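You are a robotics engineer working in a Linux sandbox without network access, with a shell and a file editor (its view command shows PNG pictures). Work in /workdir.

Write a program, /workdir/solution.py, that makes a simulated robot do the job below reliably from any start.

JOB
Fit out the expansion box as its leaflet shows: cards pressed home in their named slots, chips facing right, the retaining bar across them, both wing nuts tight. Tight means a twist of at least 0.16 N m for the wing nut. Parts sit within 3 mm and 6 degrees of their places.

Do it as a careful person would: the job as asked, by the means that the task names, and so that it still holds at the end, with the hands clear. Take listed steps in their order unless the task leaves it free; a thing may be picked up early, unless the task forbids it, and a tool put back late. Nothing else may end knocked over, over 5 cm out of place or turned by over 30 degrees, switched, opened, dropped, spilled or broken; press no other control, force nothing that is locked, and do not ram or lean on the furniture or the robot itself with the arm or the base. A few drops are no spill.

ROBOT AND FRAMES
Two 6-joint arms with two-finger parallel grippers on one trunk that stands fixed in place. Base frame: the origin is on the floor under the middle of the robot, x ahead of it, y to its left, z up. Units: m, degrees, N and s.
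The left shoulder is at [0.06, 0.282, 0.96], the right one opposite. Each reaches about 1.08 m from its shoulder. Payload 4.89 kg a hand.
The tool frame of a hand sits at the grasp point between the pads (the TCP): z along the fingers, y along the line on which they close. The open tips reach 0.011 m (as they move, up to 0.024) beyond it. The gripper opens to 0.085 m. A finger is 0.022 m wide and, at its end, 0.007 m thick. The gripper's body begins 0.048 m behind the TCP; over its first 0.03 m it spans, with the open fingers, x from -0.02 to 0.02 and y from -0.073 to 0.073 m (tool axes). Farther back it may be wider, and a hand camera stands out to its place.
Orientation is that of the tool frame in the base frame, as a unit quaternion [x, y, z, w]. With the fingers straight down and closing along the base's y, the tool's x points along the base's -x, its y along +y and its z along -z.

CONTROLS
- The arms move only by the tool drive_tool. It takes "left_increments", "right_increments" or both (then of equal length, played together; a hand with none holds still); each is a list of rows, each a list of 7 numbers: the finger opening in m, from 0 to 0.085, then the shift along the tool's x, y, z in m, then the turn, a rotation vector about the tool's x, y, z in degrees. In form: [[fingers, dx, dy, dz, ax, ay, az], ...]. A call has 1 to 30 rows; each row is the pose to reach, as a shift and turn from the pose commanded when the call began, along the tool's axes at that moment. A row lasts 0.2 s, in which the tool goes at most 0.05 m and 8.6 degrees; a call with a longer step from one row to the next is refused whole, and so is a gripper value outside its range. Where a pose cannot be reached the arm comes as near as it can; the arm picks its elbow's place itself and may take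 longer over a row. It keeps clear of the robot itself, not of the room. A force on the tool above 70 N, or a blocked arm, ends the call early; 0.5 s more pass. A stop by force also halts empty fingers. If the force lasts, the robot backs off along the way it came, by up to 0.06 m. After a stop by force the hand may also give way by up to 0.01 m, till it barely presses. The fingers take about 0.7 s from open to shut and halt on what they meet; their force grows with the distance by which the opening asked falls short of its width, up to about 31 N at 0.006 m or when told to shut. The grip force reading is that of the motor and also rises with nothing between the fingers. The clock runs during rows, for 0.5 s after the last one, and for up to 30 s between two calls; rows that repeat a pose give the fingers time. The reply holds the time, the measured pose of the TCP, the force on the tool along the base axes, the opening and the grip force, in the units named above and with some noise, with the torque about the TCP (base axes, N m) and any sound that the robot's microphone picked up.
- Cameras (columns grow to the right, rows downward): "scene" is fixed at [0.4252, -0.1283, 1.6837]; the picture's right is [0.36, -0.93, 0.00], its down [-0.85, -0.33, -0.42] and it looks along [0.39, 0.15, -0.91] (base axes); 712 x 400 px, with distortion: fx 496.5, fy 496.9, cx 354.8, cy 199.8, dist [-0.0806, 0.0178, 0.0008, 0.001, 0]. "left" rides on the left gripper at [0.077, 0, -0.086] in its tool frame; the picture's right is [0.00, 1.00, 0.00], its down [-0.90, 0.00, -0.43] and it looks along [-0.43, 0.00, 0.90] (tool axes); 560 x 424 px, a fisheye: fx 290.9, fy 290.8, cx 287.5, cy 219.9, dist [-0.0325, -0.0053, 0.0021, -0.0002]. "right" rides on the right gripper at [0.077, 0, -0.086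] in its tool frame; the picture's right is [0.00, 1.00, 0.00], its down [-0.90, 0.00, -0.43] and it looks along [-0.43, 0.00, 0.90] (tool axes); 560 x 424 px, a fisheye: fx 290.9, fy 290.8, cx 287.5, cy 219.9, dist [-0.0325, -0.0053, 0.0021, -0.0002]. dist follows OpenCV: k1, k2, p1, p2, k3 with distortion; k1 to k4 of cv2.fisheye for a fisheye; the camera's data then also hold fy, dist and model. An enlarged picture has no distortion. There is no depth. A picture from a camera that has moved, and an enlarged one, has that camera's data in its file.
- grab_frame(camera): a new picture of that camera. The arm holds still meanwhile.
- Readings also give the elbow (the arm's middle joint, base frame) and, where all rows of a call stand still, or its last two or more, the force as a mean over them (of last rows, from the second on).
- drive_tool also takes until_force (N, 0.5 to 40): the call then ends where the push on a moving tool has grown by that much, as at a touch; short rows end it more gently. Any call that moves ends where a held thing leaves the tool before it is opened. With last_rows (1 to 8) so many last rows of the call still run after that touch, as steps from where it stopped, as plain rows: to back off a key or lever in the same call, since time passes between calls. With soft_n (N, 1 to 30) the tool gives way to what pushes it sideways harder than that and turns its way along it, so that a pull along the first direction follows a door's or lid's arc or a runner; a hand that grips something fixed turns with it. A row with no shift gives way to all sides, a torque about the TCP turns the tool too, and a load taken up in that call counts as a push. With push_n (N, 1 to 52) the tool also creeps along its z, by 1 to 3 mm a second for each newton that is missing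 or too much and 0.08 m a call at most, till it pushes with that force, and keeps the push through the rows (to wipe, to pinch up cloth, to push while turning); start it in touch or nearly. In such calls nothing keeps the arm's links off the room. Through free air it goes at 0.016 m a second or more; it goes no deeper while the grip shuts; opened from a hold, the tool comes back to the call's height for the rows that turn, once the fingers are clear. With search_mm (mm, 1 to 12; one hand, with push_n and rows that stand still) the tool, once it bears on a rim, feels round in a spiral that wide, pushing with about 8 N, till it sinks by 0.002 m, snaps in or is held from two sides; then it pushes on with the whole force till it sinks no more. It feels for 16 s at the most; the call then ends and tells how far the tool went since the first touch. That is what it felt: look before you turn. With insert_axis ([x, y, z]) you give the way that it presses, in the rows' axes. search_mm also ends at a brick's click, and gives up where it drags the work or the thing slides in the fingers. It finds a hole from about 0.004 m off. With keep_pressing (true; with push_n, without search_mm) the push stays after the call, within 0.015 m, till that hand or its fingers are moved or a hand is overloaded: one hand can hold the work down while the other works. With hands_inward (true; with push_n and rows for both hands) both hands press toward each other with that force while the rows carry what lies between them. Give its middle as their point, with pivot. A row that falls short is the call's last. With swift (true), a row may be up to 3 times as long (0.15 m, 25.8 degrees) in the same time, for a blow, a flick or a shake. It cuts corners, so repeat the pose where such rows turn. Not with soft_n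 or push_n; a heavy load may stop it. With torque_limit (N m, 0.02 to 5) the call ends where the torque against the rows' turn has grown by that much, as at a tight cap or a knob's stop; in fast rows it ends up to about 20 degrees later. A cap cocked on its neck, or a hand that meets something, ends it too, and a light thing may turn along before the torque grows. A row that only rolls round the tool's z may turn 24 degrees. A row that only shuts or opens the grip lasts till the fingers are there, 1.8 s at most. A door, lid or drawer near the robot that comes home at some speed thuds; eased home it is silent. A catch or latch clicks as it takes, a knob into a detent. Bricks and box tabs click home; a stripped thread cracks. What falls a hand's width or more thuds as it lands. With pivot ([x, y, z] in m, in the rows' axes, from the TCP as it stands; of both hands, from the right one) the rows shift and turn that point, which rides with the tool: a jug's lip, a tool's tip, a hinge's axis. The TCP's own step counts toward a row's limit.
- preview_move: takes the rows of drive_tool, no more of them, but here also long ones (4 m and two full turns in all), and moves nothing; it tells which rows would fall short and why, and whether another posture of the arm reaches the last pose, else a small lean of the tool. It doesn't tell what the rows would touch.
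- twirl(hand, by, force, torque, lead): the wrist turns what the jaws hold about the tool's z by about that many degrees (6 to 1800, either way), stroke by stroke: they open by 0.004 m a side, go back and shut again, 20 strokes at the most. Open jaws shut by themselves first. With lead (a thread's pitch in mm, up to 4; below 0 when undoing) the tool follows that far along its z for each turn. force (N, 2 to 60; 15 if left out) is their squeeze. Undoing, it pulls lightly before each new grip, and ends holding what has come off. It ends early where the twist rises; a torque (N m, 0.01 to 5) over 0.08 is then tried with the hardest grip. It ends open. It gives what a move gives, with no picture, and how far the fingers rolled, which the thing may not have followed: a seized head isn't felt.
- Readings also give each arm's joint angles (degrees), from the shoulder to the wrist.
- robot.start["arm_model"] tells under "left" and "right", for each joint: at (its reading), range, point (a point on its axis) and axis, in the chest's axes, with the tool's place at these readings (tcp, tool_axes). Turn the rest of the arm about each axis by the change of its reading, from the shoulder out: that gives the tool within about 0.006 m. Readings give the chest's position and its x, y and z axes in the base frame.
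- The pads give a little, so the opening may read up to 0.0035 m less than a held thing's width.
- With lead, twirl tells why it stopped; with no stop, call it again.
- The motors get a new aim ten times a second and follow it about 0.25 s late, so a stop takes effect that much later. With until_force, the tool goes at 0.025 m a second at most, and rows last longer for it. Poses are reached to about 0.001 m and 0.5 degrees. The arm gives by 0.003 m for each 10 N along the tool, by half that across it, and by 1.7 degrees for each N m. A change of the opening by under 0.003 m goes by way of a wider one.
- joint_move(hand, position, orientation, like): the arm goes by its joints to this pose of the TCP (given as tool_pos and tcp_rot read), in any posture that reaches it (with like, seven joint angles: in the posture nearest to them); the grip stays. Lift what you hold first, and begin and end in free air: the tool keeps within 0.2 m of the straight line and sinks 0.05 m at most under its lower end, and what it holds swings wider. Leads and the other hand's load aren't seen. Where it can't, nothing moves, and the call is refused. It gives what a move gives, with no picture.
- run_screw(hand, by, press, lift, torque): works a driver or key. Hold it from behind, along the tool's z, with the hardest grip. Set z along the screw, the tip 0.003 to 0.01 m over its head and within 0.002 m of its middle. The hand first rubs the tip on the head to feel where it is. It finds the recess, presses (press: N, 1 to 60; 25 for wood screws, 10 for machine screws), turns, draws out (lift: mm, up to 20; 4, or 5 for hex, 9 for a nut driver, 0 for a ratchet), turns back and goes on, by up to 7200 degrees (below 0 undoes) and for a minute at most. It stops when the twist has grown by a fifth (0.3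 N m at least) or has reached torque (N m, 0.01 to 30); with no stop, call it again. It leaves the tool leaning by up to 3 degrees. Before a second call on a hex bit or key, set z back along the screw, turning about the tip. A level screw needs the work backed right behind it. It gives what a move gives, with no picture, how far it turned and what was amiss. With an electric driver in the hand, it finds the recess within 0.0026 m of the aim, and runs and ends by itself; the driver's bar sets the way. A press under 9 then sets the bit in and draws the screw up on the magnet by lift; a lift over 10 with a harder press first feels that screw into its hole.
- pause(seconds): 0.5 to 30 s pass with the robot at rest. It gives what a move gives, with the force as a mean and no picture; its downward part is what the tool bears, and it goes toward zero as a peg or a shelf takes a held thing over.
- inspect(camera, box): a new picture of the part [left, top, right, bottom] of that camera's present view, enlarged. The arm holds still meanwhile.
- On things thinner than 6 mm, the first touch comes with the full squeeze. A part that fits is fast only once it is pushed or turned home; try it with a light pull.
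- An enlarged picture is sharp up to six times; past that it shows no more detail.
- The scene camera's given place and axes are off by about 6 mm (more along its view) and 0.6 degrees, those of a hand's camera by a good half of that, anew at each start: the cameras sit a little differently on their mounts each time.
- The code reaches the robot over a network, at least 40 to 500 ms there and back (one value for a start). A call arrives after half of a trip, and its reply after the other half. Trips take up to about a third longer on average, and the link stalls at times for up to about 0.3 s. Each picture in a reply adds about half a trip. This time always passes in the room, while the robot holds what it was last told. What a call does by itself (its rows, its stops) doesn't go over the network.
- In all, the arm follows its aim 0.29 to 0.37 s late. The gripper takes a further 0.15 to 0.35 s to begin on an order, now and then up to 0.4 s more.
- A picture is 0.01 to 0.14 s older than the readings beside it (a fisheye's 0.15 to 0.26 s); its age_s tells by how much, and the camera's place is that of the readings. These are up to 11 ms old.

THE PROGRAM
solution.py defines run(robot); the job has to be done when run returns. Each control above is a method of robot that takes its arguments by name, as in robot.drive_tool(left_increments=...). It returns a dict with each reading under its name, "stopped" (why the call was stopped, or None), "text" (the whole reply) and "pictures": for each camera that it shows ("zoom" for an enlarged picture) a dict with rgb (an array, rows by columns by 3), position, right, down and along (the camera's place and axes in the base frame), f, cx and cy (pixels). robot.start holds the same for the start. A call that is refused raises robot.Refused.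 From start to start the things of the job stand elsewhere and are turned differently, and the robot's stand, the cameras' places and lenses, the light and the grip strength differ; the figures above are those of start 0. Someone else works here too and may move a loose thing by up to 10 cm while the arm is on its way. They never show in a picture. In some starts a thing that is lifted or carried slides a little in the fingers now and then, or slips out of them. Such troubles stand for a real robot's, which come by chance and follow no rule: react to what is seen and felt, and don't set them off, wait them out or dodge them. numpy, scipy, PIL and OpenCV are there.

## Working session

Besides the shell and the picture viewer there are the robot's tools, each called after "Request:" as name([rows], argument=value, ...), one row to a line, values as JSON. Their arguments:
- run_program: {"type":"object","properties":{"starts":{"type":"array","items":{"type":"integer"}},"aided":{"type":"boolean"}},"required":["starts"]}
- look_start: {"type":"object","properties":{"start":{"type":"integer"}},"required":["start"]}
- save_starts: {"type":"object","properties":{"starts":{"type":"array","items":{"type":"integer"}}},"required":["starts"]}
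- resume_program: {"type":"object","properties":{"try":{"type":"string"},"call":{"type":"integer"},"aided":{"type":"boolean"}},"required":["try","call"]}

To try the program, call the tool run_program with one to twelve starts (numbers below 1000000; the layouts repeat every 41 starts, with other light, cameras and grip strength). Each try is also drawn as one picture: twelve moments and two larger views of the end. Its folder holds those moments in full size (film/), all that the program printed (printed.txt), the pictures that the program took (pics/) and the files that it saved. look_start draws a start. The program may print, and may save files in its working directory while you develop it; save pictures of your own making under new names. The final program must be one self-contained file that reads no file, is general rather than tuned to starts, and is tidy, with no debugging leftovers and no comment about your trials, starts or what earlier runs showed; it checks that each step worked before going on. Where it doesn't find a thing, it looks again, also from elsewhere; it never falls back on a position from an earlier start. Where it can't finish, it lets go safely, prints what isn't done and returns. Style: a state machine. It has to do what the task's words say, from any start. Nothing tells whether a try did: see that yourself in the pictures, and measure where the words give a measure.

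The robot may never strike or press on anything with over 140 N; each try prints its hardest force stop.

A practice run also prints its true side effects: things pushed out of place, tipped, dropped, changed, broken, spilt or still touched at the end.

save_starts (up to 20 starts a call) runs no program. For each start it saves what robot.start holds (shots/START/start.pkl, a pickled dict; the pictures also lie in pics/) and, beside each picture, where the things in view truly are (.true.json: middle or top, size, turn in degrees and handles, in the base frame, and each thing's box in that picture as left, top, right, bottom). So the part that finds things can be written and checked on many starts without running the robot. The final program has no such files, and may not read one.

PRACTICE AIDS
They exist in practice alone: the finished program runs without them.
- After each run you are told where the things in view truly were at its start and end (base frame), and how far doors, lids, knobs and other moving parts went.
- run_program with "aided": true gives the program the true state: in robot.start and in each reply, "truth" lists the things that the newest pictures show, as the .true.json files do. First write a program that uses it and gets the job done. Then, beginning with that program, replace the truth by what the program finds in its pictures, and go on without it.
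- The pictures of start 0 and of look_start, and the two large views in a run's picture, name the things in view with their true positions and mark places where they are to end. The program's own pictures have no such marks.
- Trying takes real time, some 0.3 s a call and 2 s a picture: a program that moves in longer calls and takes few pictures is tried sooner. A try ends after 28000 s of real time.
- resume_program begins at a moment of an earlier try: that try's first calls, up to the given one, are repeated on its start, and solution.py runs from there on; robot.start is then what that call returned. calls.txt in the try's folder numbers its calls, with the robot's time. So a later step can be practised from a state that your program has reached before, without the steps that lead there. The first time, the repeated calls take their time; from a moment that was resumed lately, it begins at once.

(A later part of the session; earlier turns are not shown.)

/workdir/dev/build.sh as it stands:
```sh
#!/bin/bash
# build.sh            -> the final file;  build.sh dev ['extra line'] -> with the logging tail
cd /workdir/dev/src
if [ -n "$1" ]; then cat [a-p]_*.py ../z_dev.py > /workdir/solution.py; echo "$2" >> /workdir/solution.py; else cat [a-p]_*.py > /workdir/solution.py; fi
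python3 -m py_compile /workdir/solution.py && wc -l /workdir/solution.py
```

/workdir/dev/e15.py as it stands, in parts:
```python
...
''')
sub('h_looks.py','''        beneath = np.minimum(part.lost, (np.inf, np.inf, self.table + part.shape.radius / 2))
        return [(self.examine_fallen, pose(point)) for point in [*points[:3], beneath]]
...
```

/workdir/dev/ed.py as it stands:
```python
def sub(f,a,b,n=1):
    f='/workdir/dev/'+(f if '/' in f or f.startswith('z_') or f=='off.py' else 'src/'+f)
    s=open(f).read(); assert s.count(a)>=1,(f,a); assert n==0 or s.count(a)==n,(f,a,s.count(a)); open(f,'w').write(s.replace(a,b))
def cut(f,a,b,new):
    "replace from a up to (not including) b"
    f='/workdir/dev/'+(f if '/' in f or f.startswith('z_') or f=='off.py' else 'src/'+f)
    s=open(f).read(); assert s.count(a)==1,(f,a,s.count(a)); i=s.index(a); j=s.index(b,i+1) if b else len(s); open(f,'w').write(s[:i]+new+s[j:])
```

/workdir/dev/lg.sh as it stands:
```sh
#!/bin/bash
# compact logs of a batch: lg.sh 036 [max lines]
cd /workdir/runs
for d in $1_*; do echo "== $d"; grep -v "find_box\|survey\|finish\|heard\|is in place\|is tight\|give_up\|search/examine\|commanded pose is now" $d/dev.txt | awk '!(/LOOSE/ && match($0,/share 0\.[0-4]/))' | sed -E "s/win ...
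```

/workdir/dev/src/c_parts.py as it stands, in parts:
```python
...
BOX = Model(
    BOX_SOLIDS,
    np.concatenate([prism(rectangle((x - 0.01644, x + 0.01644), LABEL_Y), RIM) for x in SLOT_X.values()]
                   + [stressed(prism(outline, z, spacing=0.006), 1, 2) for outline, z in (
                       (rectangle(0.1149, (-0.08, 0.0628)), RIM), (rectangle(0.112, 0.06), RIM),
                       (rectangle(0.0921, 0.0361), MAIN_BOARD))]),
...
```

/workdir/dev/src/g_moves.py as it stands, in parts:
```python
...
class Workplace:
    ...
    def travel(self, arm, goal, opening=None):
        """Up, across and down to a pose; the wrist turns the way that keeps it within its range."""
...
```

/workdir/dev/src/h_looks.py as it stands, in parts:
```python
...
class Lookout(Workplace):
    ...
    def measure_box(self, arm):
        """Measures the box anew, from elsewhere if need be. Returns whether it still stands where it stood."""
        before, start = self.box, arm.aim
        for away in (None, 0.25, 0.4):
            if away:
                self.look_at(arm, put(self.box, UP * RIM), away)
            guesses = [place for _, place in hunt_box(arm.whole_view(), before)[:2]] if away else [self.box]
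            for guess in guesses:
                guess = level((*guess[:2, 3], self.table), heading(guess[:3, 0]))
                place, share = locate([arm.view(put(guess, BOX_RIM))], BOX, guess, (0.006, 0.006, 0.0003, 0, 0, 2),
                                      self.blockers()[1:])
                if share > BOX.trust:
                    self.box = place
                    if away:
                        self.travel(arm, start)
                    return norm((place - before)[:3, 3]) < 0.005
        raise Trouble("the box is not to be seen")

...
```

```bash
cd /workdir/dev; ./lg.sh 044 14; grep -h "is tight" ../runs/044_*/dev.txt | awk '{print $(NF-2)}' | tr '\n' ' '
```

```text
== 044_start123
== 044_start129
== 044_start130
665s T try_thread the left nut did not take its thread
929s fit83 v103 carry/carry/measure_box left expansion box share 0.47 moved [-0.1 0.4 -0.0] [ 0.0 0.0 -0.0] err [ 0.1 -0.2 -0.2] yaw -0
== 044_start133
847s fit80 v100 carry/carry/measure_box left expansion box share 0.44 moved [0.5 0.8 0.0] [ 0.0 0.0 -0.1] err [-0.1 0.5 0.1] yaw -0.8 t
== 044_start136
509s NO GLIDE left nut
== 044_start138
317s T check_seat the sound card does not sit in its place
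320s grasp sound card right firm w12 at [ 0.0 0.0 -33.0] lean 0 cost 0.00 world lean 2 0s
324s fit40 v57 pick/measure right sound card share 0.95 moved [ 0.6 -0.1 -0.3] [-0.3 -0.2 0.3] err [-1.1 0.1 1.9] yaw -0.1 tilt 1.5/0
530s NO GLIDE left nut
755s NO GLIDE right nut
== 044_start140
187s fit19 v33 carry/measure_held/measure left memory card share 0.75 moved [ 0.5 0.0 -4.7] [-0.9 -0.5 -0.5] err [-0.1 -0.1 -0.9] yaw -
267s fit27 v42 carry/measure_held/measure left video card share 0.76 moved [ 0.6 1.4 -6.8] [ 2.0 -0.1 -0.6] err [-0.4 -0.7 -0.4] yaw -0
330s fit35 v51 carry/measure_held/measure left sound card share 0.73 moved [ 0.3 1.1 -5.7] [-0.7 -0.3 -0.3] err [ 0.2 -0.1 -0.4] yaw -0
389s fit43 v60 carry/measure_held/measure left disk card share 0.73 moved [ 0.3 1.5 -7.5] [-1.5 -0.4 -0.4] err [-0.7 -0.1 -0.4] yaw -0.
== 044_start145
236s fit27 v42 carry/measure_held/measure right video card share 0.78 moved [-0.0 0.3 -6.5] [-0.6 -0.3 0.3] err [ 0.2 -0.1 -0.3] yaw 0.
361s fit43 v60 carry/measure_held/measure right disk card share 0.73 moved [-0.0 -0.1 -4.2] [-0.1 -0.0 0.3] err [-0.5 0.2 0.3] yaw 0.5 
370s fit45 v62 carry/measure_held/measure right disk card share 0.66 moved [-0.1 0.4 -0.4] [-0.2 -0.1 0.1] err [-0.6 -0.4 -0.9] yaw 0.0
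== 044_start151
256s grasp video card right firm w12 at [ 0.0 2.2 -32.9] lean 5 cost 0.00 world lean 5 47s
311s meeting [ 473.0 -397.9 993.3] tilt 48 mk w4 at [ -0.0 -33.0 -55.5] lean 90 cost 0.29 gap 18 2s
350s meeting [ 473.8 -396.9 994.1] tilt 45 firm w12 at [ 0.0 0.0 -33.0] lean 0 cost 0.00 gap 18 3s
365s fit39 v44 measure_offered/measure_held/measure right video card share 0.78 moved [ 0.1 0.0 -0.3] [ 0.3 0.0 -0.0] err [ 0.9 -0.2 4.
365s meeting [ 471.8 -399.2 997.2] tilt 48 firm w12 at [ 0.0 2.2 -32.9] lean 5 cost 0.00 gap 18 4s
397s fit53 v48 measure_offered/measure_held/measure right video card share 0.75 moved [ 0.0 -0.0 -0.1] [ 0.2 -0.0 0.1] err [ 1.0 -0.1 4
438s fit56 v51 carry/measure_held/measure left video card share 0.77 moved [ 0.1 1.4 -5.7] [ 3.5 -0.3 -0.1] err [-0.6 0.2 -0.4] yaw -0.
== 044_start154
332s grasp sound card right firm w12 at [ 0.0 0.0 -33.0] lean 0 cost 0.00 world lean 0 20s
373s meeting [796.0 114.7 993.9] tilt 45 mk w4 at [ -0.0 -33.0 -55.5] lean 90 cost 0.29 gap 18 1s
405s meeting [795.2 118.8 995.2] tilt 37 firm w12 at [ -0.0 -6.5 -32.1] lean 15 cost 0.00 gap 18 2s
416s fit53 v60 measure_offered/measure_held/measure right sound card share 0.83 moved [-0.1 0.8 0.9] [ 0.9 -0.1 -0.1] err [ 0.1 -2.5 0.
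449s fit56 v63 carry/measure_held/measure left sound card share 0.71 moved [-0.1 -0.7 -4.5] [-1.3 0.1 -0.1] err [-0.5 0.0 -0.8] yaw 0.4
516s meeting [796.1 114.5 993.9] tilt 45 mk w4 at [ -0.0 -33.0 -55.5] lean 90 cost 0.29 gap 18 3s
552s meeting [795.1 120.1 995.1] tilt 35 firm w12 at [ -0.0 -8.6 -31.5] lean 20 cost 0.00 gap 18 2s
639s grasp printer card right firm w12 at [ -0.0 -10.0 -25.3] lean 30 cost 0.10 world lean 30 2s
1053s fit108 v110 pick/measure left nut share 0.03 moved [-1.4 -1.7 -0.0] [ 0.0 -0.0 -7.1] err [-41.8 62.3 -0.8] yaw -12.7 tilt 0.0/0
1053s T pick the right nut is not where it was
1074s LOOSE fit118 v112-114 nut share 0.90 err [ 0.5 -0.3 -0.3] yaw -0.5 tilt 0.4/0 7s
1112s fit121 v117 carry/carry/measure_box left expansion box share 0.41 moved [-0.2 0.4 -0.0] [ 0.0 0.0 -0.1] err [ 0.3 -0.0 -0.7] yaw 
== 044_start156
576s fit74 v95 carry/carry/measure_box left expansion box share 0.41 moved [ 0.3 -0.5 -0.2] [0.0 0.0 0.1] err [ 0.1 0.7 -0.2] yaw 0.4 t
== 044_start161
0.24 0.26 0.26 0.25 0.24 0.25 0.25 0.26 0.27 0.24 0.26 0.25 0.25 0.24 0.25 0.27 0.25 0.29 0.25 0.26 0.27 0.25 0.27 0.24 
```

```bash
cd /workdir/dev; python3 - <<'E'
from ed import *
sub('h_looks.py','''                if share > BOX.trust:
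                    self.box = place
                    if away:
                        self.travel(arm, start)
                    return norm((place - before)[:3, 3]) < 0.005
''','''                moved = norm((place - before)[:3, 3])
                if share > BOX.trust * (0.8 if moved < 0.0015 else 1):
                    self.box = place
                    if away:
                        self.travel(arm, start)
                    return moved < 0.005
''')
E
cd ../runs; for b in $(ls | cut -c1-3 | sort -u); do n=$(ls -d ${b}_* | wc -l); d=$(cat ${b}_*/dev.txt 2>/dev/null | grep -c DROPPED); s=$(cat ${b}_*/dev.txt 2>/dev/null | grep -c "slipped out"); echo -n "$b:n$n,d$d,s$s  "; done; echo; for f in $(grep -L DROPPED 0[34]*/dev.txt); do grep -H "slipped out" $f | head -2| cut -c1-120; done; grep -h "" ../runs/044_start130/dev.txt | head -0
```

```text
030:n12,d0,s3  031:n4,d0,s0  032:n8,d11,s1  033:n4,d23,s1  034:n6,d18,s1  035:n12,d0,s3  036:n6,d20,s0  037:n8,d54,s1  038:n8,d37,s1  039:n8,d54,s2  040:n12,d0,s5  041:n12,d0,s1  042:n12,d41,s5  043:n10,d17,s2  044:n12,d0,s0  
030_start10/dev.txt:549s c366 TROUBLE pick the left wing nut slipped out of the left hand
030_start22/dev.txt:308s c216 TROUBLE carry the disk card slipped out of the left hand
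030_start22/dev.txt:368s c259 TROUBLE carry the printer card slipped out of the left hand
035_start10/dev.txt:538s c341 TROUBLE pick the retaining bar slipped out of the left hand
035_start11/dev.txt:874s c571 TROUBLE carry the right wing nut slipped out of the left hand
035_start16/dev.txt:488s c326 TROUBLE carry the retaining bar slipped out of the left hand
040_start43/dev.txt:482s c313 TROUBLE pick the retaining bar slipped out of the right hand
040_start43/dev.txt:828s c515 TROUBLE carry the right wing nut slipped out of the left hand
040_start44/dev.txt:892s c531 TROUBLE carry the right wing nut slipped out of the left hand
040_start48/dev.txt:217s c144 TROUBLE press_card the memory card slipped out of the right hand
040_start53/dev.txt:258s c173 TROUBLE carry the video card slipped out of the right hand
041_start62/dev.txt:803s c533 TROUBLE carry the right wing nut slipped out of the right hand
```

```bash
cd /workdir/dev; ./build.sh dev "NOTURN=True; GALLERY=True; TRIES=12; NDROP=1; RATE=1/24; CAP=2100; DROP=lambda p: p.shape is not NUT; SKIP=['left wing nut','right wing nut']"
```

```text
2465 /workdir/solution.py
```

Request:
run_program(starts=[165,166,167,168,169,172,173,175,176,178], aided=true)

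```text
start 165: the program ran to its end; ended at 850 s after 493 calls; force stops 0; side effects: none; picture: runs/045_start165/film.png
truly, at the start (base frame, m): expansion box middle [0.841, -0.022, 0.8], turned -85.0 degrees; retaining bar middle [0.84, 0.172, 0.759], turned -11.0 degrees; memory card middle [0.797, -0.327, 0.788], turned -93.0 degrees; video card middle [0.804, -0.217, 0.788], turned 87.0 degrees; sound card middle [0.795, -0.363, 0.788], turned -93.0 degrees; disk card middle [0.801, -0.255, 0.788], turned -93.0 degrees; printer card middle [0.799, -0.289, 0.788], turned 87.0 degrees; wing nut middle [0.765, 0.298, 0.748], turned 0.0 degrees; wing nut middle [0.962, 0.296, 0.748], turned -12.0 degrees; card holder middle [0.799, -0.29, 0.752], turned -93.0 degrees; microswitch middle [0.633, -0.69, 0.745], turned 70.0 degrees; bar rest middle [0.84, 0.172, 0.747], turned -101.0 degrees; microswitch middle [0.624, -0.759, 0.745], turned -165.0 degrees; microswitch middle [0.685, -0.751, 0.745], turned 10.0 degrees; gate plate middle [0.759, -0.755, 0.761], turned -90.0 degrees
truly, at the end (base frame, m): expansion box middle [0.832, 0.036, 0.8], turned -91.0 degrees; retaining bar middle [0.84, 0.179, 0.759], turned -6.0 degrees; memory card middle [0.842, 0.108, 0.802], turned -91.0 degrees; video card middle [0.841, 0.072, 0.801], turned -91.0 degrees; sound card middle [0.797, -0.394, 0.745], turned -93.0 degrees; disk card middle [0.767, 0.068, 0.88], turned -89.0 degrees; printer card middle [0.219, 0.033, 0.051], turned 171.0 degrees; wing nut middle [0.765, 0.298, 0.748], turned 0.0 degrees; wing nut middle [0.962, 0.296, 0.748], turned -12.0 degrees; folded club t-shirt middle [0.582, 0.588, 0.771], turned -89.0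 degrees; folded club t-shirt middle [0.585, 0.592, 0.75], turned -91.0 degrees
15 troubles; left: ['sound card', 'disk card', 'printer card', 'retaining bar'] [850.0, 493] 158 views 1250s real

start 166: the program ran to its end; ended at 1026 s after 594 calls; force stops 0; side effects: xb memory was dropped, not set down; xb printer was dropped, not set down; xb video was dropped, not set down; xb sound was dropped, not set down; picture: runs/045_start166/film.png
truly, at the start (base frame, m): expansion box middle [0.767, 0.0, 0.8], turned -85.0 degrees; retaining bar middle [0.719, 0.186, 0.759], turned 17.0 degrees; memory card middle [0.783, -0.309, 0.788], turned -100.0 degrees; video card middle [0.802, -0.201, 0.788], turned 80.0 degrees; sound card middle [0.777, -0.345, 0.788], turned -100.0 degrees; disk card middle [0.796, -0.239, 0.788], turned -100.0 degrees; printer card middle [0.79, -0.272, 0.788], turned 80.0 degrees; wing nut middle [0.776, 0.292, 0.748], turned 145.0 degrees; wing nut middle [0.82, 0.418, 0.748], turned 149.0 degrees; bar rest middle [0.719, 0.186, 0.747], turned -73.0 degrees; card holder middle [0.79, -0.273, 0.752], turned -100.0 degrees; stick shaft middle [0.699, -0.705, 0.788], turned -90.0 degrees; microswitch middle [0.533, -0.64, 0.745], turned 70.0 degrees; gate plate middle [0.659, -0.705, 0.761], turned -90.0 degrees; parts rest middle [0.677, -0.705, 0.749], turned -90.0 degrees; microswitch middle [0.585, -0.701, 0.745], turned 10.0 degrees
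truly, at the end (base frame, m): expansion box middle [0.767, 0.0, 0.8], turned -85.0 degrees; retaining bar middle [0.776, 0.001, 0.849], turned 95.0 degrees; memory card middle [0.769, 0.073, 0.801], turned -85.0 degrees; video card middle [0.772, 0.037, 0.801], turned -85.0 degrees; sound card middle [0.775, 0.001, 0.801], turned -85.0 degrees; disk card middle [0.779, -0.035, 0.801], turned -85.0 degrees; printer card middle [0.782, -0.071, 0.801], turned -85.0 degrees; wing nut middle [0.776, 0.292, 0.748], turned 145.0 degrees; wing nut middle [0.82, 0.418, 0.748], turned 149.0 degrees; folded club t-shirt middle [0.482, 0.638, 0.771], turned -89.0 degrees; folded club t-shirt middle [0.485, 0.642, 0.75], turned -91.0 degrees; microswitch middle [0.533, -0.64, 0.745], turned 70.0 degrees
5 troubles; left: [] [1025.8, 594] 136 views 1404s real

start 167: the program ran to its end; ended at 719 s after 431 calls; force stops 0; side effects: none; picture: runs/045_start167/film.png
truly, at the start (base frame, m): expansion box middle [0.799, -0.015, 0.8], turned -97.0 degrees; retaining bar middle [0.776, 0.179, 0.759], turned 4.0 degrees; memory card middle [0.801, -0.34, 0.788], turned -86.0 degrees; video card middle [0.793, -0.23, 0.788], turned 94.0 degrees; sound card middle [0.803, -0.376, 0.788], turned -86.0 degrees; disk card middle [0.795, -0.268, 0.788], turned -86.0 degrees; printer card middle [0.798, -0.302, 0.788], turned 94.0 degrees; wing nut middle [0.782, 0.342, 0.748], turned 32.0 degrees; wing nut middle [0.979, 0.222, 0.748], turned 35.0 degrees; bar rest middle [0.776, 0.179, 0.747], turned -86.0 degrees; card holder middle [0.798, -0.303, 0.752], turned -86.0 degrees; microswitch middle [0.583, -0.69, 0.745], turned 70.0 degrees
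truly, at the end (base frame, m): expansion box middle [0.799, -0.015, 0.8], turned -97.0 degrees; retaining bar middle [0.808, -0.015, 0.849], turned -96.0 degrees; memory card middle [0.816, 0.056, 0.801], turned -97.0 degrees; video card middle [0.812, 0.02, 0.801], turned -97.0 degrees; sound card middle [0.808, -0.016, 0.801], turned -97.0 degrees; disk card middle [0.803, -0.051, 0.801], turned -97.0 degrees; printer card middle [0.799, -0.087, 0.802], turned -97.0 degrees; wing nut middle [0.782, 0.342, 0.748], turned 32.0 degrees; wing nut middle [0.979, 0.222, 0.748], turned 35.0 degrees; folded club t-shirt middle [0.532, 0.588, 0.771], turned -89.0 degrees; folded club t-shirt middle [0.535, 0.592, 0.75], turned -91.0 degrees
2 troubles; left: [] [719.2, 431] 103 views 992s real

start 168: the program ran to its end; ended at 599 s after 285 calls; force stops 0; side effects: none; picture: runs/045_start168/film.png
truly, at the start (base frame, m): expansion box middle [0.734, 0.006, 0.8], turned -100.0 degrees; retaining bar middle [0.751, 0.205, 0.759], turned -2.0 degrees; memory card middle [0.733, -0.295, 0.788], turned -92.0 degrees; video card middle [0.737, -0.185, 0.788], turned 88.0 degrees; sound card middle [0.731, -0.331, 0.788], turned -92.0 degrees; disk card middle [0.735, -0.223, 0.788], turned -92.0 degrees; printer card middle [0.734, -0.257, 0.788], turned 88.0 degrees; wing nut middle [0.668, 0.376, 0.748], turned -56.0 degrees; wing nut middle [0.821, 0.28, 0.748], turned -69.0 degrees; bar rest middle [0.751, 0.205, 0.747], turned -92.0 degrees; card holder middle [0.734, -0.258, 0.752], turned -92.0 degrees; expansion box leaflet middle [0.933, -0.04, 0.889], turned -91.0 degrees; microswitch middle [0.533, -0.639, 0.745], turned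 70.0 degrees
truly, at the end (base frame, m): expansion box middle [0.734, 0.006, 0.8], turned -100.0 degrees; retaining bar middle [0.751, 0.205, 0.759], turned -2.0 degrees; memory card middle [0.755, 0.076, 0.801], turned -100.0 degrees; video card middle [0.086, -0.205, 0.051], turned 20.0 degrees; sound card middle [0.731, -0.331, 0.788], turned -92.0 degrees; disk card middle [0.735, -0.223, 0.788], turned -92.0 degrees; printer card middle [0.734, -0.257, 0.788], turned 88.0 degrees; wing nut middle [0.668, 0.376, 0.748], turned -56.0 degrees; wing nut middle [0.821, 0.28, 0.748], turned -69.0 degrees; bar rest middle [0.751, 0.205, 0.747], turned -92.0 degrees; folded club t-shirt middle [0.482, 0.638, 0.771], turned -89.0 degrees; folded club t-shirt middle [0.485, 0.642, 0.75], turned -91.0 degrees; microswitch middle [0.533, -0.639, 0.745], turned 70.0 degrees
3 troubles; left: ['video card', 'sound card', 'disk card', 'printer card', 'retaining bar'] [597.9, 285] 82 views 794s real

start 169: the program ran to its end; ended at 1726 s after 782 calls; force stops 0; side effects: xb printer was dropped, not set down; xb sound was dropped, not set down; xb disk was dropped, not set down; picture: runs/045_start169/film.png
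truly, at the start (base frame, m): expansion box middle [0.712, 0.066, 0.8], turned -87.0 degrees; retaining bar middle [0.764, 0.288, 0.759], turned -5.0 degrees; memory card middle [0.8, -0.25, 0.788], turned -77.0 degrees; video card middle [0.775, -0.142, 0.788], turned 103.0 degrees; sound card middle [0.807, -0.285, 0.788], turned -77.0 degrees; disk card middle [0.784, -0.18, 0.788], turned -77.0 degrees; printer card middle [0.791, -0.212, 0.788], turned 103.0 degrees; wing nut middle [0.788, 0.44, 0.748], turned 0.0 degrees; wing nut middle [0.699, 0.42, 0.748], turned 35.0 degrees; card holder middle [0.791, -0.214, 0.752], turned -77.0 degrees; bar rest middle [0.764, 0.288, 0.747], turned -95.0 degrees; microswitch middle [0.533, -0.59, 0.745], turned 70.0 degrees
truly, at the end (base frame, m): expansion box middle [0.712, 0.066, 0.8], turned -87.0 degrees; retaining bar middle [0.72, 0.067, 0.849], turned -87.0 degrees; memory card middle [0.716, 0.139, 0.801], turned -87.0 degrees; video card middle [0.723, 0.103, 0.798], turned -87.0 degrees; sound card middle [0.72, 0.066, 0.801], turned -87.0 degrees; disk card middle [0.837, 0.027, 0.744], turned 176.0 degrees; printer card middle [0.724, -0.005, 0.801], turned -87.0 degrees; wing nut middle [0.788, 0.44, 0.748], turned 0.0 degrees; wing nut middle [0.699, 0.42, 0.748], turned 35.0 degrees; folded club t-shirt middle [0.482, 0.688, 0.771], turned -89.0 degrees; folded club t-shirt middle [0.485, 0.692, 0.75], turned -91.0 degrees; microswitch middle [0.533, -0.59, 0.745], turned 70.0 degrees; microswitch middle [0.524, -0.659, 0.745], turned -165.0 degrees
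15 troubles; left: [] [1725.4, 782] 168 views 1994s real

start 172: the program ran to its end; ended at 1077 s after 575 calls; force stops 0; side effects: xb printer on the floor; picture: runs/045_start172/film.png
truly, at the start (base frame, m): expansion box middle [0.748, -0.057, 0.8], turned -77.0 degrees; retaining bar middle [0.733, 0.121, 0.759], turned 4.0 degrees; memory card middle [0.717, -0.369, 0.788], turned -84.0 degrees; video card middle [0.707, -0.259, 0.788], turned 96.0 degrees; sound card middle [0.721, -0.405, 0.788], turned -84.0 degrees; disk card middle [0.71, -0.297, 0.788], turned -84.0 degrees; printer card middle [0.714, -0.331, 0.788], turned 96.0 degrees; wing nut middle [0.727, 0.289, 0.748], turned 142.0 degrees; wing nut middle [0.864, 0.361, 0.748], turned -99.0 degrees; card holder middle [0.714, -0.332, 0.752], turned -84.0 degrees; bar rest middle [0.733, 0.121, 0.747], turned -86.0 degrees; microswitch middle [0.533, -0.69, 0.745], turned 70.0 degrees
truly, at the end (base frame, m): expansion box middle [0.748, -0.057, 0.8], turned -77.0 degrees; retaining bar middle [0.733, 0.121, 0.759], turned 4.0 degrees; memory card middle [0.74, 0.015, 0.801], turned -77.0 degrees; video card middle [0.748, -0.02, 0.801], turned -77.0 degrees; sound card middle [0.756, -0.055, 0.801], turned -77.0 degrees; disk card middle [0.764, -0.091, 0.801], turned -77.0 degrees; printer card middle [0.136, 0.235, 0.029], turned 59.0 degrees; wing nut middle [0.727, 0.289, 0.748], turned 142.0 degrees; wing nut middle [0.864, 0.361, 0.748], turned -99.0 degrees; bar rest middle [0.733, 0.121, 0.747], turned -86.0 degrees; folded club t-shirt middle [0.482, 0.588, 0.771], turned -89.0 degrees; folded club t-shirt middle [0.485, 0.592, 0.75], turned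 -91.0 degrees; card holder middle [0.714, -0.332, 0.752], turned -84.0 degrees
6 troubles; left: ['printer card', 'retaining bar'] [1076.1, 575] 143 views 1342s real

start 173: the program ran to its end; ended at 966 s after 534 calls; force stops 0; side effects: none; picture: runs/045_start173/film.png
truly, at the start (base frame, m): expansion box middle [0.763, -0.102, 0.8], turned -82.0 degrees; retaining bar middle [0.826, 0.116, 0.759], turned -4.0 degrees; memory card middle [0.823, -0.432, 0.788], turned -88.0 degrees; video card middle [0.819, -0.322, 0.788], turned 92.0 degrees; sound card middle [0.825, -0.468, 0.788], turned -88.0 degrees; disk card middle [0.82, -0.36, 0.788], turned -88.0 degrees; printer card middle [0.822, -0.394, 0.788], turned 92.0 degrees; wing nut middle [0.867, 0.186, 0.748], turned -161.0 degrees; wing nut middle [0.942, 0.244, 0.748], turned -115.0 degrees; bar rest middle [0.826, 0.116, 0.747], turned -94.0 degrees
truly, at the end (base frame, m): expansion box middle [0.763, -0.102, 0.8], turned -82.0 degrees; retaining bar middle [0.771, -0.101, 0.849], turned 98.0 degrees; memory card middle [0.761, -0.03, 0.801], turned -82.0 degrees; video card middle [0.766, -0.066, 0.801], turned -82.0 degrees; sound card middle [0.771, -0.101, 0.801], turned -82.0 degrees; disk card middle [0.777, -0.136, 0.801], turned -81.0 degrees; printer card middle [0.782, -0.172, 0.801], turned -82.0 degrees; wing nut middle [0.867, 0.186, 0.748], turned -161.0 degrees; wing nut middle [0.942, 0.244, 0.748], turned -115.0 degrees; folded club t-shirt middle [0.532, 0.538, 0.771], turned -89.0 degrees; folded club t-shirt middle [0.535, 0.542, 0.75], turned -91.0 degrees; microswitch middle [0.583, -0.739, 0.745], turned 70.0 degrees
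3 troubles; left: [] [966.2, 534] 123 views 1294s real

start 175: the program ran to its end; ended at 1090 s after 634 calls; force stops 0; side effects: none; picture: runs/045_start175/film.png
truly, at the start (base frame, m): expansion box middle [0.789, 0.1, 0.8], turned -65.0 degrees; retaining bar middle [0.812, 0.352, 0.759], turned -10.0 degrees; memory card middle [0.792, -0.234, 0.788], turned -84.0 degrees; video card middle [0.781, -0.124, 0.788], turned 96.0 degrees; sound card middle [0.796, -0.27, 0.788], turned -84.0 degrees; disk card middle [0.785, -0.162, 0.788], turned -84.0 degrees; printer card middle [0.788, -0.196, 0.788], turned 96.0 degrees; wing nut middle [0.743, 0.432, 0.748], turned -69.0 degrees; wing nut middle [0.983, 0.366, 0.748], turned 23.0 degrees; card holder middle [0.789, -0.197, 0.752], turned -84.0 degrees; bar rest middle [0.812, 0.352, 0.747], turned -100.0 degrees
truly, at the end (base frame, m): expansion box middle [0.789, 0.1, 0.8], turned -65.0 degrees; retaining bar middle [0.797, 0.104, 0.849], turned 115.0 degrees; memory card middle [0.766, 0.168, 0.801], turned -64.0 degrees; video card middle [0.781, 0.136, 0.801], turned -65.0 degrees; sound card middle [0.797, 0.103, 0.801], turned -65.0 degrees; disk card middle [0.812, 0.071, 0.801], turned -65.0 degrees; printer card middle [0.827, 0.038, 0.801], turned -65.0 degrees; wing nut middle [0.743, 0.432, 0.748], turned -69.0 degrees; wing nut middle [0.983, 0.366, 0.748], turned 23.0 degrees; microswitch middle [0.583, -0.54, 0.745], turned 70.0 degrees; microswitch middle [0.574, -0.609, 0.745], turned -165.0 degrees; microswitch middle [0.635, -0.601, 0.745], turned 10.0 degrees
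4 troubles; left: [] [1089.4, 634] 141 views 1577s real

start 176: the program ran to its end; ended at 721 s after 399 calls; force stops 0; side effects: none; picture: runs/045_start176/film.png
truly, at the start (base frame, m): expansion box middle [0.858, -0.084, 0.8], turned -101.0 degrees; retaining bar middle [0.858, 0.107, 0.759], turned -11.0 degrees; memory card middle [0.813, -0.406, 0.788], turned -99.0 degrees; video card middle [0.829, -0.297, 0.788], turned 81.0 degrees; sound card middle [0.807, -0.442, 0.788], turned -99.0 degrees; disk card middle [0.824, -0.335, 0.788], turned -99.0 degrees; printer card middle [0.819, -0.368, 0.788], turned 81.0 degrees; wing nut middle [0.837, 0.265, 0.748], turned -65.0 degrees; wing nut middle [0.889, 0.182, 0.748], turned 58.0 degrees; bar rest middle [0.858, 0.107, 0.747], turned -101.0 degrees; card holder middle [0.818, -0.37, 0.752], turned -99.0 degrees
truly, at the end (base frame, m): expansion box middle [0.858, -0.084, 0.8], turned -101.0 degrees; retaining bar middle [0.867, -0.086, 0.849], turned 79.0 degrees; memory card middle [0.88, -0.015, 0.802], turned -101.0 degrees; video card middle [0.873, -0.05, 0.801], turned -101.0 degrees; sound card middle [0.866, -0.086, 0.801], turned -101.0 degrees; disk card middle [0.859, -0.121, 0.801], turned -101.0 degrees; printer card middle [0.852, -0.156, 0.801], turned -101.0 degrees; wing nut middle [0.837, 0.265, 0.748], turned -65.0 degrees; wing nut middle [0.889, 0.182, 0.748], turned 58.0 degrees; folded club t-shirt middle [0.582, 0.538, 0.771], turned -89.0 degrees; folded club t-shirt middle [0.585, 0.542, 0.75], turned -91.0 degrees
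2 troubles; left: [] [720.9, 399] 103 views 997s real

start 178: the program ran to its end; ended at 317 s after 183 calls; force stops 0; side effects: none; picture: runs/045_start178/film.png
truly, at the start (base frame, m): expansion box middle [0.72, -0.013, 0.8], turned -101.0 degrees; retaining bar middle [0.755, 0.182, 0.759], turned 2.0 degrees; memory card middle [0.748, -0.325, 0.788], turned -52.0 degrees; video card middle [0.68, -0.238, 0.788], turned 128.0 degrees; sound card middle [0.77, -0.353, 0.788], turned -52.0 degrees; disk card middle [0.703, -0.268, 0.788], turned -52.0 degrees; printer card middle [0.724, -0.295, 0.788], turned 128.0 degrees; wing nut middle [0.7, 0.361, 0.748], turned 136.0 degrees; wing nut middle [0.941, 0.269, 0.748], turned -31.0 degrees; card holder middle [0.725, -0.296, 0.752], turned -52.0 degrees; bar rest middle [0.755, 0.182, 0.747], turned -88.0 degrees; microswitch middle [0.533, -0.689, 0.745], turned 70.0 degrees
truly, at the end (base frame, m): expansion box middle [0.72, -0.013, 0.8], turned -101.0 degrees; retaining bar middle [0.755, 0.182, 0.759], turned 2.0 degrees; memory card middle [0.778, -0.2, 0.745], turned -132.0 degrees; video card middle [0.681, -0.24, 0.788], turned 128.0 degrees; sound card middle [0.77, -0.353, 0.788], turned -52.0 degrees; disk card middle [0.703, -0.268, 0.788], turned -52.0 degrees; printer card middle [0.724, -0.295, 0.788], turned 128.0 degrees; wing nut middle [0.7, 0.361, 0.748], turned 136.0 degrees; wing nut middle [0.941, 0.269, 0.748], turned -31.0 degrees; card holder middle [0.725, -0.296, 0.752], turned -52.0 degrees; expansion box leaflet middle [0.918, -0.131, 0.889], turned -92.0 degrees; folded club t-shirt middle [0.482, 0.588, 0.771], turned -89.0 degrees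; folded club t-shirt middle [0.485, 0.592, 0.75], turned -91.0 degrees
4 troubles; left: ['memory card', 'video card', 'sound card', 'disk card', 'printer card', 'retaining bar'] [317.0, 183] 50 views 640s real
```

```bash
cd /workdir/dev; ./lg.sh 045 45 | cut -c1-150
```

```text
== 045_start165
285s T carry DROPPED at [129.8 -48.1 226.6]
305s LOOSE fit38 v47-49 video card share 0.96 err [ 0.3 0.4 -0.4] yaw 0.2 tilt 31.5/32 39s
305s grasp video card right mk w53 at [-0.6 0.0 -7.4] lean 45 cost 0.60 world lean 13 74s
352s T pick the video card slipped out of the right hand
372s LOOSE fit47 v52-54 video card share 0.99 err [-0.2 -0.2 -0.5] yaw -1.0 tilt 80.7/81 18s
372s grasp video card right mk w53 at [ 2.6 0.0 -12.1] lean 75 cost 0.64 world lean 6 2s
403s meeting [828.5 -2.1 980.2] tilt 41 firm w12 at [ 0.0 2.2 -32.9] lean 5 cost 0.00 gap 6 9s
519s T carry DROPPED at [335.6 -88.5 227.0]
536s LOOSE fit78 v70-72 sound card share 1.02 err [0.2 0.1 0.1] yaw -0.6 tilt 3.2/3 30s
577s fit80 v74 carry/carry/measure_box right expansion box share 0.04 moved [3.2 1.6 0.0] [0.0 0.0 1.8] err [ 10.8 -61.6 -0.1] yaw 8.3 
581s fit81 v76 carry/carry/measure_box right expansion box share 0.20 moved [-11.8 -4.3 -0.0] [ 0.0 0.0 -0.5] err [ 216.6 -347.4 -0.1] 
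581s fit82 v77 carry/carry/measure_box right expansion box share 0.12 moved [ 1.0 -0.3 0.0] [ 0.0 0.0 -0.2] err [ 199.0 -351.3 -0.1] ya
588s fit83 v79 carry/carry/measure_box right expansion box share 0.13 moved [-1.9 -5.6 -0.0] [ 0.0 0.0 -0.9] err [-49.2 1.0 -0.1] yaw 0
588s fit84 v80 carry/carry/measure_box right expansion box share 0.12 moved [ 0.3 -6.9 -0.0] [ 0.0 0.0 -1.7] err [-48.9 1.1 -0.1] yaw -
588s T carry the box is not to be seen
598s fit85 v81 carry/carry/measure_box right expansion box share 0.05 moved [ 6.8 10.5 0.0] [ 0.0 0.0 -2.3] err [ 19.9 -63.6 -0.1] yaw 
602s fit86 v83 carry/carry/measure_box right expansion box share 0.07 moved [7.2 1.9 0.0] [ 0.0 0.0 -2.0] err [ 199.7 -368.1 -0.1] yaw 
602s fit87 v84 carry/carry/measure_box right expansion box share 0.07 moved [ 0.0 0.3 -0.0] [0.0 0.0 0.3] err [ 215.1 -372.8 -0.1] yaw 
610s fit88 v86 carry/carry/measure_box right expansion box share 0.15 moved [4.5 6.1 0.0] [ 0.0 0.0 -1.9] err [-24.1 -2.3 -0.0] yaw -0.
610s fit89 v87 carry/carry/measure_box right expansion box share 0.13 moved [ 0.4 -3.0 0.0] [ 0.0 0.0 -2.5] err [-44.5 1.2 -0.1] yaw -0
610s T carry the box is not to be seen
619s fit90 v88 carry/carry/measure_box right expansion box share 0.05 moved [-2.1 1.7 0.1] [0.0 0.0 4.0] err [ 10.4 -56.6 -0.0] yaw 10.
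624s fit91 v90 carry/carry/measure_box right expansion box share 0.15 moved [-5.4 1.3 0.0] [0.0 0.0 0.6] err [ 216.9 -349.9 -0.1] yaw 1
624s fit92 v91 carry/carry/measure_box right expansion box share 0.08 moved [6.5 0.9 0.0] [ 0.0 0.0 -1.7] err [ 199.5 -367.4 -0.1] yaw 
631s fit93 v93 carry/carry/measure_box right expansion box share 0.15 moved [-0.8 1.5 0.0] [ 0.0 0.0 -3.7] err [-26.7 0.7 -0.1] yaw -0.
631s fit94 v94 carry/carry/measure_box right expansion box share 0.13 moved [ 1.8 -5.5 -0.0] [ 0.0 0.0 -0.2] err [-49.4 -1.7 -0.1] yaw 
631s T carry the box is not to be seen
640s fit95 v95 carry/carry/measure_box right expansion box share 0.06 moved [4.6 5.6 0.0] [ 0.0 0.0 -0.1] err [ 14.9 -62.2 -0.0] yaw 6.
645s fit96 v97 carry/carry/measure_box right expansion box share 0.06 moved [6.5 5.1 0.0] [0.0 0.0 2.2] err [ 192.4 -370.2 -0.1] yaw -2
645s fit97 v98 carry/carry/measure_box right expansion box share 0.12 moved [-1.9 -4.0 -0.0] [ 0.0 0.0 -0.4] err [ 217.3 -354.5 -0.1] y
652s fit98 v100 carry/carry/measure_box right expansion box share 0.11 moved [-0.6 4.6 0.0] [0.0 0.0 1.8] err [-37.5 -0.5 -0.1] yaw 3.1
652s fit99 v101 carry/carry/measure_box right expansion box share 0.13 moved [-1.6 3.0 0.1] [0.0 0.0 0.8] err [-43.8 0.9 -0.0] yaw -0.3
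652s T carry the box is not to be seen
661s fit100 v102 carry/carry/measure_box right expansion box share 0.05 moved [ 4.2 5.9 -0.0] [0.0 0.0 0.0] err [ 15.1 -61.8 -0.1] yaw 
667s fit101 v104 carry/carry/measure_box right expansion box share 0.17 moved [-7.6 -3.5 -0.0] [0.0 0.0 0.7] err [ 216.5 -350.1 -0.1] y
667s fit102 v105 carry/carry/measure_box right expansion box share 0.07 moved [12.6 4.4 0.0] [0.0 0.0 1.4] err [ 191.7 -375.5 -0.0] yaw
674s fit103 v107 carry/carry/measure_box right expansion box share 0.13 moved [ 1.1 -5.1 -0.0] [ 0.0 0.0 -2.0] err [-33.9 0.7 -0.1] yaw
674s fit104 v108 carry/carry/measure_box right expansion box share 0.08 moved [2.0 1.5 0.0] [0.0 0.0 0.7] err [ 0.4 -95.3 -0.1] yaw 5.4
674s T carry the box is not to be seen
684s fit105 v109 carry/carry/measure_box right expansion box share 0.05 moved [4.0 8.3 0.1] [ 0.0 0.0 -0.3] err [ 17.4 -61.4 0.0] yaw 6
688s fit106 v111 carry/carry/measure_box right expansion box share 0.07 moved [10.3 3.2 0.0] [0.0 0.0 1.2] err [ 192.5 -374.7 -0.0] yaw
688s fit107 v112 carry/carry/measure_box right expansion box share 0.07 moved [-0.4 8.6 0.0] [0.0 0.0 2.4] err [ 228.3 -376.9 -0.1] yaw
695s fit108 v114 carry/carry/measure_box right expansion box share 0.12 moved [ 0.8 0.7 -0.0] [ 0.0 0.0 -1.4] err [-41.5 0.9 -0.1] yaw 
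695s fit109 v115 carry/carry/measure_box right expansion box share 0.13 moved [2.5 1.0 0.0] [ 0.0 0.0 -0.4] err [-59.6 -1.8 -0.0] yaw 0
695s T carry the box is not to be seen
== 045_start166
190s T carry DROPPED at [242.6 -17.3 226.0]
206s LOOSE fit30 v38-40 memory card share 0.96 err [0.1 0.1 0.1] yaw 0.0 tilt 21.5/21 41s
206s grasp memory card right mk w12 at [ -0.0 -10.4 -11.1] lean 15 cost 0.49 world lean 13 91s
249s meeting [776.0 -20.2 995.2] tilt 30 mk w4 at [ 0.0 26.4 -53.4] lean 75 cost 0.27 gap 18 5s
295s meeting [776.0 -20.2 995.2] tilt 30 firm w12 at [ 0.0 5.2 -27.3] lean 15 cost 0.10 gap 18 2s
412s T carry DROPPED at [-35.9 -0.6 226.9]
441s LOOSE fit77 v63-65 video card share 1.00 err [0.0 0.4 0.3] yaw -0.2 tilt 13.5/14 30s
441s grasp video card right firm w12 at [ 0.0 6.5 -32.1] lean 15 cost 0.00 world lean 3 0s
540s T carry DROPPED at [ 68.1 -5.4 229.6]
556s LOOSE fit94 v77-79 sound card share 0.93 err [ 0.3 -0.4 -0.1] yaw 0.1 tilt 37.6/38 20s
556s grasp sound card right firm w12 at [ 0.0 10.0 -25.3] lean 30 cost 0.10 world lean 40 2s
711s T carry DROPPED at [252.6 -8.7 227.8]
730s LOOSE fit119 v100-102 printer card share 0.81 err [ 0.1 -0.2 0.5] yaw 0.0 tilt 112.8/113 16s
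730s grasp printer card right mk w56 at [ 7.3 -10.0 -83.7] lean 150 cost 1.31 world lean 37 9s
766s meeting [710.0 43.9 940.3] tilt 90 firm w12 at [ 0.0 10.0 -25.3] lean 30 cost 0.10 gap 18 3s
892s T carry DROPPED at [-95.3 -17.6 154.0]
909s LOOSE fit152 v118-120 bar share 0.80 err [-0.7 -0.0 -0.3] yaw 0.5 tilt 79.6/79 10s
909s grasp bar left mk w8 at [-2.4 -9.0 -4.0] lean 90 cost 0.07 world lean 11 6s
930s fit153 v121 pick/measure left bar share 1.00 moved [ 3.5 0.4 -0.5] [0.0 0.0 0.0] err [ 1.7 -2.2 1.0] yaw 0.5 tilt 79.6/79
941s hand_over bar left
941s meeting [775.9 -1.3 935.3] tilt 45 firm w20 at [-44.3 0.0 -12.8] lean 5 cost 0.23 gap 18 2s
== 045_start167
274s T carry DROPPED at [ 18.2 2.3 227.5]
293s LOOSE fit38 v47-49 video card share 0.99 err [-0.1 0.1 -0.9] yaw -0.0 tilt 50.8/51 36s
293s grasp video card right mk w53 at [-0.6 0.0 -7.4] lean 45 cost 0.60 world lean 6 77s
343s meeting [776.7 -36.4 978.8] tilt 60 mk w4 at [ -0.0 -33.0 -55.5] lean 90 cost 0.29 gap 18 5s
387s meeting [807.0 -45.9 994.3] tilt 45 firm w12 at [ 0.0 0.0 -33.0] lean 0 cost 0.00 gap 18 3s
631s T carry DROPPED at [ 72.3 -0.3 187.3]
== 045_start168
292s T carry DROPPED at [118.7 20.5 228.2]
362s NOT FOUND video card [[0.087, -0.205, 0.051] 20.0 88
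438s NOT FOUND video card [[0.087, -0.205, 0.051] 20.0 88
517s NOT FOUND video card [[0.087, -0.205, 0.051] 20.0 88
598s NOT FOUND video card [[0.086, -0.205, 0.051] 20.0 88
== 045_start169
327s T carry DROPPED at [ 60.5 17.5 228.7]
348s LOOSE fit38 v47-49 video card share 0.91 err [0.1 0.0 0.6] yaw 0.2 tilt 92.7/93 40s
348s grasp video card right mk w69 at [ 6.3 37.3 -42.5] lean 90 cost 1.19 world lean 5 83s
395s meeting [708.3 93.3 971.2] tilt 43 firm w12 at [ 0.0 6.5 -32.1] lean 15 cost 0.00 gap 16 6s
528s T carry DROPPED at [163.7 28.9 227.7]
548s LOOSE fit69 v65-67 sound card share 0.93 err [0.1 0.3 0.1] yaw -1.0 tilt 107.4/107 23s
548s grasp sound card right mk w56 at [ -3.4 -10.0 -90.0] lean 105 cost 1.37 world lean 5 2s
588s meeting [711.0 103.0 973.1] tilt 61 firm w12 at [ -0.0 -12.5 -29.7] lean 30 cost 0.00 gap 18 5s
597s T hand_over the sound card slipped out of the right hand
631s LOOSE fit80 v73-75 sound card share 0.88 err [ 0.6 0.2 -0.0] yaw 0.2 tilt 80.4/80 20s
631s grasp sound card right mk w16 at [ 1.8 10.5 -8.0] lean 90 cost 1.11 world lean 35 6s
672s take False width 28.2/16.0 [0.1 0.1 0.2]
672s T pick the sound card was not gripped
698s LOOSE fit89 v78-80 sound card share 0.94 err [-0.3 0.2 0.6] yaw 0.3 tilt 86.8/87 17s
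698s grasp sound card right mk w16 at [ 1.8 10.5 -8.0] lean 90 cost 1.81 world lean 23 8s
739s meeting [710.4 38.3 907.7] tilt 135 mk w4 at [ 0.0 0.0 -55.0] lean 180 cost 0.20 gap 18 5s
789s meeting [706.6 27.8 979.3] tilt 105 firm w12 at [ 0.0 12.5 -29.7] lean 30 cost 0.00 gap 18 5s
908s T carry DROPPED at [128.4 23.1 224.6]
928s LOOSE fit134 v100-102 disk card share 0.95 err [ 0.3 0.3 -0.1] yaw -1.9 tilt 85.7/86 13s
928s NO GRASP disk card
928s shove plan left from [827.3 84.8 740.7] lean 0 by [ 0.0 -68.0 0.0] 8s
1007s LOOSE fit142 v104-106 disk card share 0.89 err [ 0.0 0.1 -0.2] yaw 0.4 tilt 85.6/86 12s
1007s NO GRASP disk card
1007s shove plan right from [781.9 -69.1 740.7] lean 0 by [ 17.3 -10.0 0.0] 6s
1083s LOOSE fit150 v108-110 disk card share 0.91 err [-0.2 0.2 -0.1] yaw -4.7 tilt 85.8/86 9s
1083s NO GRASP disk card
1083s shove plan right from [ 843.0 -120.8 744.4] lean 20 by [ 0.0 68.0 0.0] 8s
1151s LOOSE fit158 v112-114 disk card share 0.89 err [ 0.0 0.1 -0.4] yaw -0.5 tilt 85.2/86 13s
1151s NO GRASP disk card
1151s shove plan right from [811.2 -66.9 740.7] lean 0 by [10.0 17.3 0.0] 14s
1233s LOOSE fit166 v116-118 disk card share 0.91 err [-0.2 0.6 -0.3] yaw -1.6 tilt 86.0/86 9s
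1233s NO GRASP disk card
1233s shove plan left from [830.2 -52.1 740.7] lean 0 by [-10.0 17.3 0.0] 4s
1304s LOOSE fit174 v120-122 disk card share 0.90 err [-0.5 0.5 -0.3] yaw -1.0 tilt 85.6/86 9s
1304s NO GRASP disk card
1338s LOOSE fit182 v124-126 disk card share 0.97 err [-0.4 0.6 -0.4] yaw -0.5 tilt 86.0/86 8s
1338s NO GRASP disk card
1371s LOOSE fit190 v128-130 disk card share 0.96 err [-0.6 0.5 -0.2] yaw 0.4 tilt 85.9/86 10s
1371s NO GRASP disk card
1389s SKIPPED disk card
1424s T carry DROPPED at [209.2 34.8 228.2]
1445s LOOSE fit199 v133-135 printer card share 1.04 err [ 0.5 0.3 -0.4] yaw -0.8 tilt 101.8/102 11s
1445s grasp printer card right mk w53 at [-1.8 0.0 -8.0] lean 90 cost 0.61 world lean 18 0s
1483s meeting [705.2 93.1 962.3] tilt 45 firm w12 at [ -0.0 -0.0 -22.0] lean 0 cost 0.30 gap 15 2s
1604s T carry DROPPED at [-22.8 6.2 156.3]
== 045_start172
207s T carry DROPPED at [112.2 -53.3 227.1]
224s LOOSE fit30 v38-40 memory card share 1.00 err [0.5 0.3 0.4] yaw 0.0 tilt 15.7/16 46s
224s grasp memory card right firm w12 at [ -0.0 -0.0 -16.0] lean 0 cost 0.60 world lean 16 2s
345s T carry DROPPED at [ 27.5 -35.0 232.3]
368s LOOSE fit47 v52-54 video card share 0.97 err [ 0.2 -0.2 0.0] yaw 0.3 tilt 94.3/94 21s
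368s grasp video card right mk w4 at [ -0.0 -33.0 -55.5] lean 90 cost 0.29 world lean 9 21s
414s meeting [758.4 -24.8 994.4] tilt 45 firm w12 at [ 0.0 0.0 -33.0] lean 0 cost 0.00 gap 18 10s
590s T carry DROPPED at [ 36.4 -0.1 149.1]
601s grasp disk card right firm w12 at [ 0.0 2.2 -32.9] lean 5 cost 0.00 world lean 3 0s
697s T carry DROPPED at [220.9 -82.6 226.9]
794s NOT FOUND printer card [[0.133, 0.227, 0.032] 60.0 95
890s NOT FOUND printer card [[0.135, 0.23, 0.031] 60.0 94
985s NOT FOUND printer card [[0.135, 0.232, 0.03] 60.0 94
1076s NOT FOUND printer card [[0.136, 0.235, 0.029] 59.0 93
== 045_start173
213s T carry DROPPED at [335.3 2.3 226.8]
231s LOOSE fit30 v38-40 memory card share 1.01 err [ 0.0 -0.1 0.1] yaw 0.3 tilt 1.8/2 35s
272s fit34 v44 carry/measure_held/measure left memory card share 0.86 moved [-0.2 -1.2 -4.8] [ 0.6 -0.1 -0.1] err [-0.0 0.1 -0.1] yaw 0
533s T carry DROPPED at [296.1 6.9 228.2]
556s LOOSE fit71 v79-81 printer card share 0.89 err [ 0.1 -0.2 -0.0] yaw 0.2 tilt 104.5/104 21s
556s grasp printer card right mk w56 at [ -0.5 -10.0 -90.7] lean 75 cost 1.37 world lean 30 59s
610s meeting [759.8 -75.1 980.3] tilt 41 firm w12 at [ 0.0 2.7 -15.5] lean 20 cost 0.60 gap 16 12s
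737s T carry DROPPED at [-71.0 33.4 154.3]
756s LOOSE fit104 v97-99 bar share 0.70 err [-0.2 0.9 0.1] yaw 0.4 tilt 0.9/180 14s
756s grasp bar left mk w20 at [-36.5 0.0 -3.0] lean 0 cost 0.75 world lean 1 7s
797s hand_over bar left
797s meeting [770.7 -97.7 926.7] tilt 45 mk w8 at [36.5 12.0 -4.0] lean 90 cost 0.15 gap 18 3s
817s hand_over bar left
817s meeting [ 773.5 -100.7 923.7] tilt 44 mk w8 at [36.5 12.0 -4.0] lean 90 cost 0.15 gap 18 4s
871s hand_over bar right
871s meeting [771.9 -97.6 928.4] tilt 45 firm w20 at [-23.5 0.0 -13.0] lean 0 cost 0.12 gap 18 4s
== 045_start175
204s T carry DROPPED at [ 53.5 -50.0 225.9]
220s LOOSE fit30 v39-41 memory card share 0.91 err [-0.3 -0.4 -0.2] yaw 3.9 tilt 92.6/92 44s
220s NO GRASP memory card
220s shove plan left from [808.8 165.1 773.5] lean 0 by [ 0.0 -33.0 0.0] 114s
290s LOOSE fit38 v43-45 memory card share 0.85 err [-0.1 0.1 -0.9] yaw -4.7 tilt 89.7/90 36s
290s grasp memory card left mk w16 at [ 1.8 -10.5 -8.0] lean 90 cost 1.81 world lean 0 4s
323s meeting [805.7 132.6 907.7] tilt 135 mk w4 at [ 0.0 0.0 -55.0] lean 180 cost 0.20 gap 18 8s
337s meeting [797.1 127.6 899.8] tilt 134 mk w4 at [ 0.0 0.0 -55.0] lean 180 cost 0.20 gap 18 8s
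399s meeting [736.3 111.8 960.6] tilt 105 firm w12 at [ 0.0 10.0 -25.3] lean 30 cost 0.10 gap 18 6s
587s fit100 v79 carry/measure_held/measure left sound card share 0.68 moved [ 0.0 1.1 -1.4] [0.3 0.1 0.1] err [ 1.8 0.8 -1.7] yaw 0.0 t
602s fit102 v81 carry/measure_held/measure left sound card share 0.78 moved [-0.0 -0.8 0.7] [ 0.3 -0.0 -0.0] err [ 1.6 0.5 -1.6] yaw 0.
647s T carry DROPPED at [ 36.9 -16.2 225.9]
671s LOOSE fit115 v90-92 disk card share 0.92 err [0.1 0.4 0.2] yaw 0.4 tilt 41.5/41 26s
671s grasp disk card right mk w4 at [ -0.0 -38.1 -36.4] lean 45 cost 0.30 world lean 27 1s
691s fit116 v93 pick/measure right disk card share 0.99 moved [ 0.2 -2.1 0.3] [-0.1 0.0 0.0] err [-1.0 -1.0 1.5] yaw 0.4 tilt 41.6/41
706s meeting [777.7 117.4 984.6] tilt 33 firm w12 at [ -0.0 -0.0 -33.0] lean 0 cost 0.00 gap 18 3s
822s meeting [800.2 73.2 994.2] tilt 45 mk w4 at [ -0.0 -33.0 -55.5] lean 90 cost 0.29 gap 18 1s
858s meeting [800.3 71.9 993.5] tilt 48 firm w12 at [ 0.0 1.7 -27.9] lean 5 cost 0.10 gap 18 5s
920s fit158 v117 carry/measure_held/measure left printer card share 0.72 moved [ 0.0 1.3 -1.6] [1.0 0.0 0.0] err [ 1.4 0.3 -2.2] yaw 0.
936s fit162 v121 carry/measure_held/measure left printer card share 0.75 moved [-0.0 1.4 -1.4] [ 0.8 -0.1 0.0] err [ 1.7 0.9 -1.5] yaw 
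988s T carry DROPPED at [-199.5 93.1 154.5]
1005s LOOSE fit175 v127-129 bar share 0.79 err [-0.3 0.6 -0.2] yaw 0.5 tilt 0.7/0 14s
== 045_start176
231s T carry DROPPED at [-73.2 0.6 174.7]
265s T carry DROPPED at [ 37.8 1.8 227.7]
285s LOOSE fit36 v45-47 video card share 1.03 err [-0.3 -0.4 -0.4] yaw 0.5 tilt 52.3/52 26s
285s grasp video card right mk w53 at [-0.6 0.0 -7.4] lean 45 cost 0.60 world lean 10 79s
330s meeting [ 827.9 -103.6 948.4] tilt 81 mk w4 at [ -0.0 -33.0 -55.5] lean 90 cost 0.29 gap 18 2s
370s meeting [ 851.2 -116.2 984.9] tilt 52 firm w12 at [ 0.0 2.2 -32.9] lean 5 cost 0.00 gap 18 6s
== 045_start178
196s T carry DROPPED at [ 98.2 39.1 225.4]
211s LOOSE fit30 v39-41 memory card share 0.98 err [ 0.5 -0.7 0.1] yaw -2.9 tilt 88.5/88 38s
211s NO GRASP memory card
211s shove plan right from [ 807.3 -246.7 747.7] lean 0 by [-20.0 0.0 0.0] 46s
276s LOOSE fit38 v43-45 memory card share 0.91 err [ 0.5 -0.6 -0.0] yaw 8.1 tilt 88.3/88 32s
276s NO GRASP memory card
276s NO SHOVE
317s LOOSE fit46 v47-49 memory card share 0.93 err [ 0.4 -0.7 0.6] yaw -4.6 tilt 88.0/88 33s
317s NO GRASP memory card
317s NO SHOVE
```

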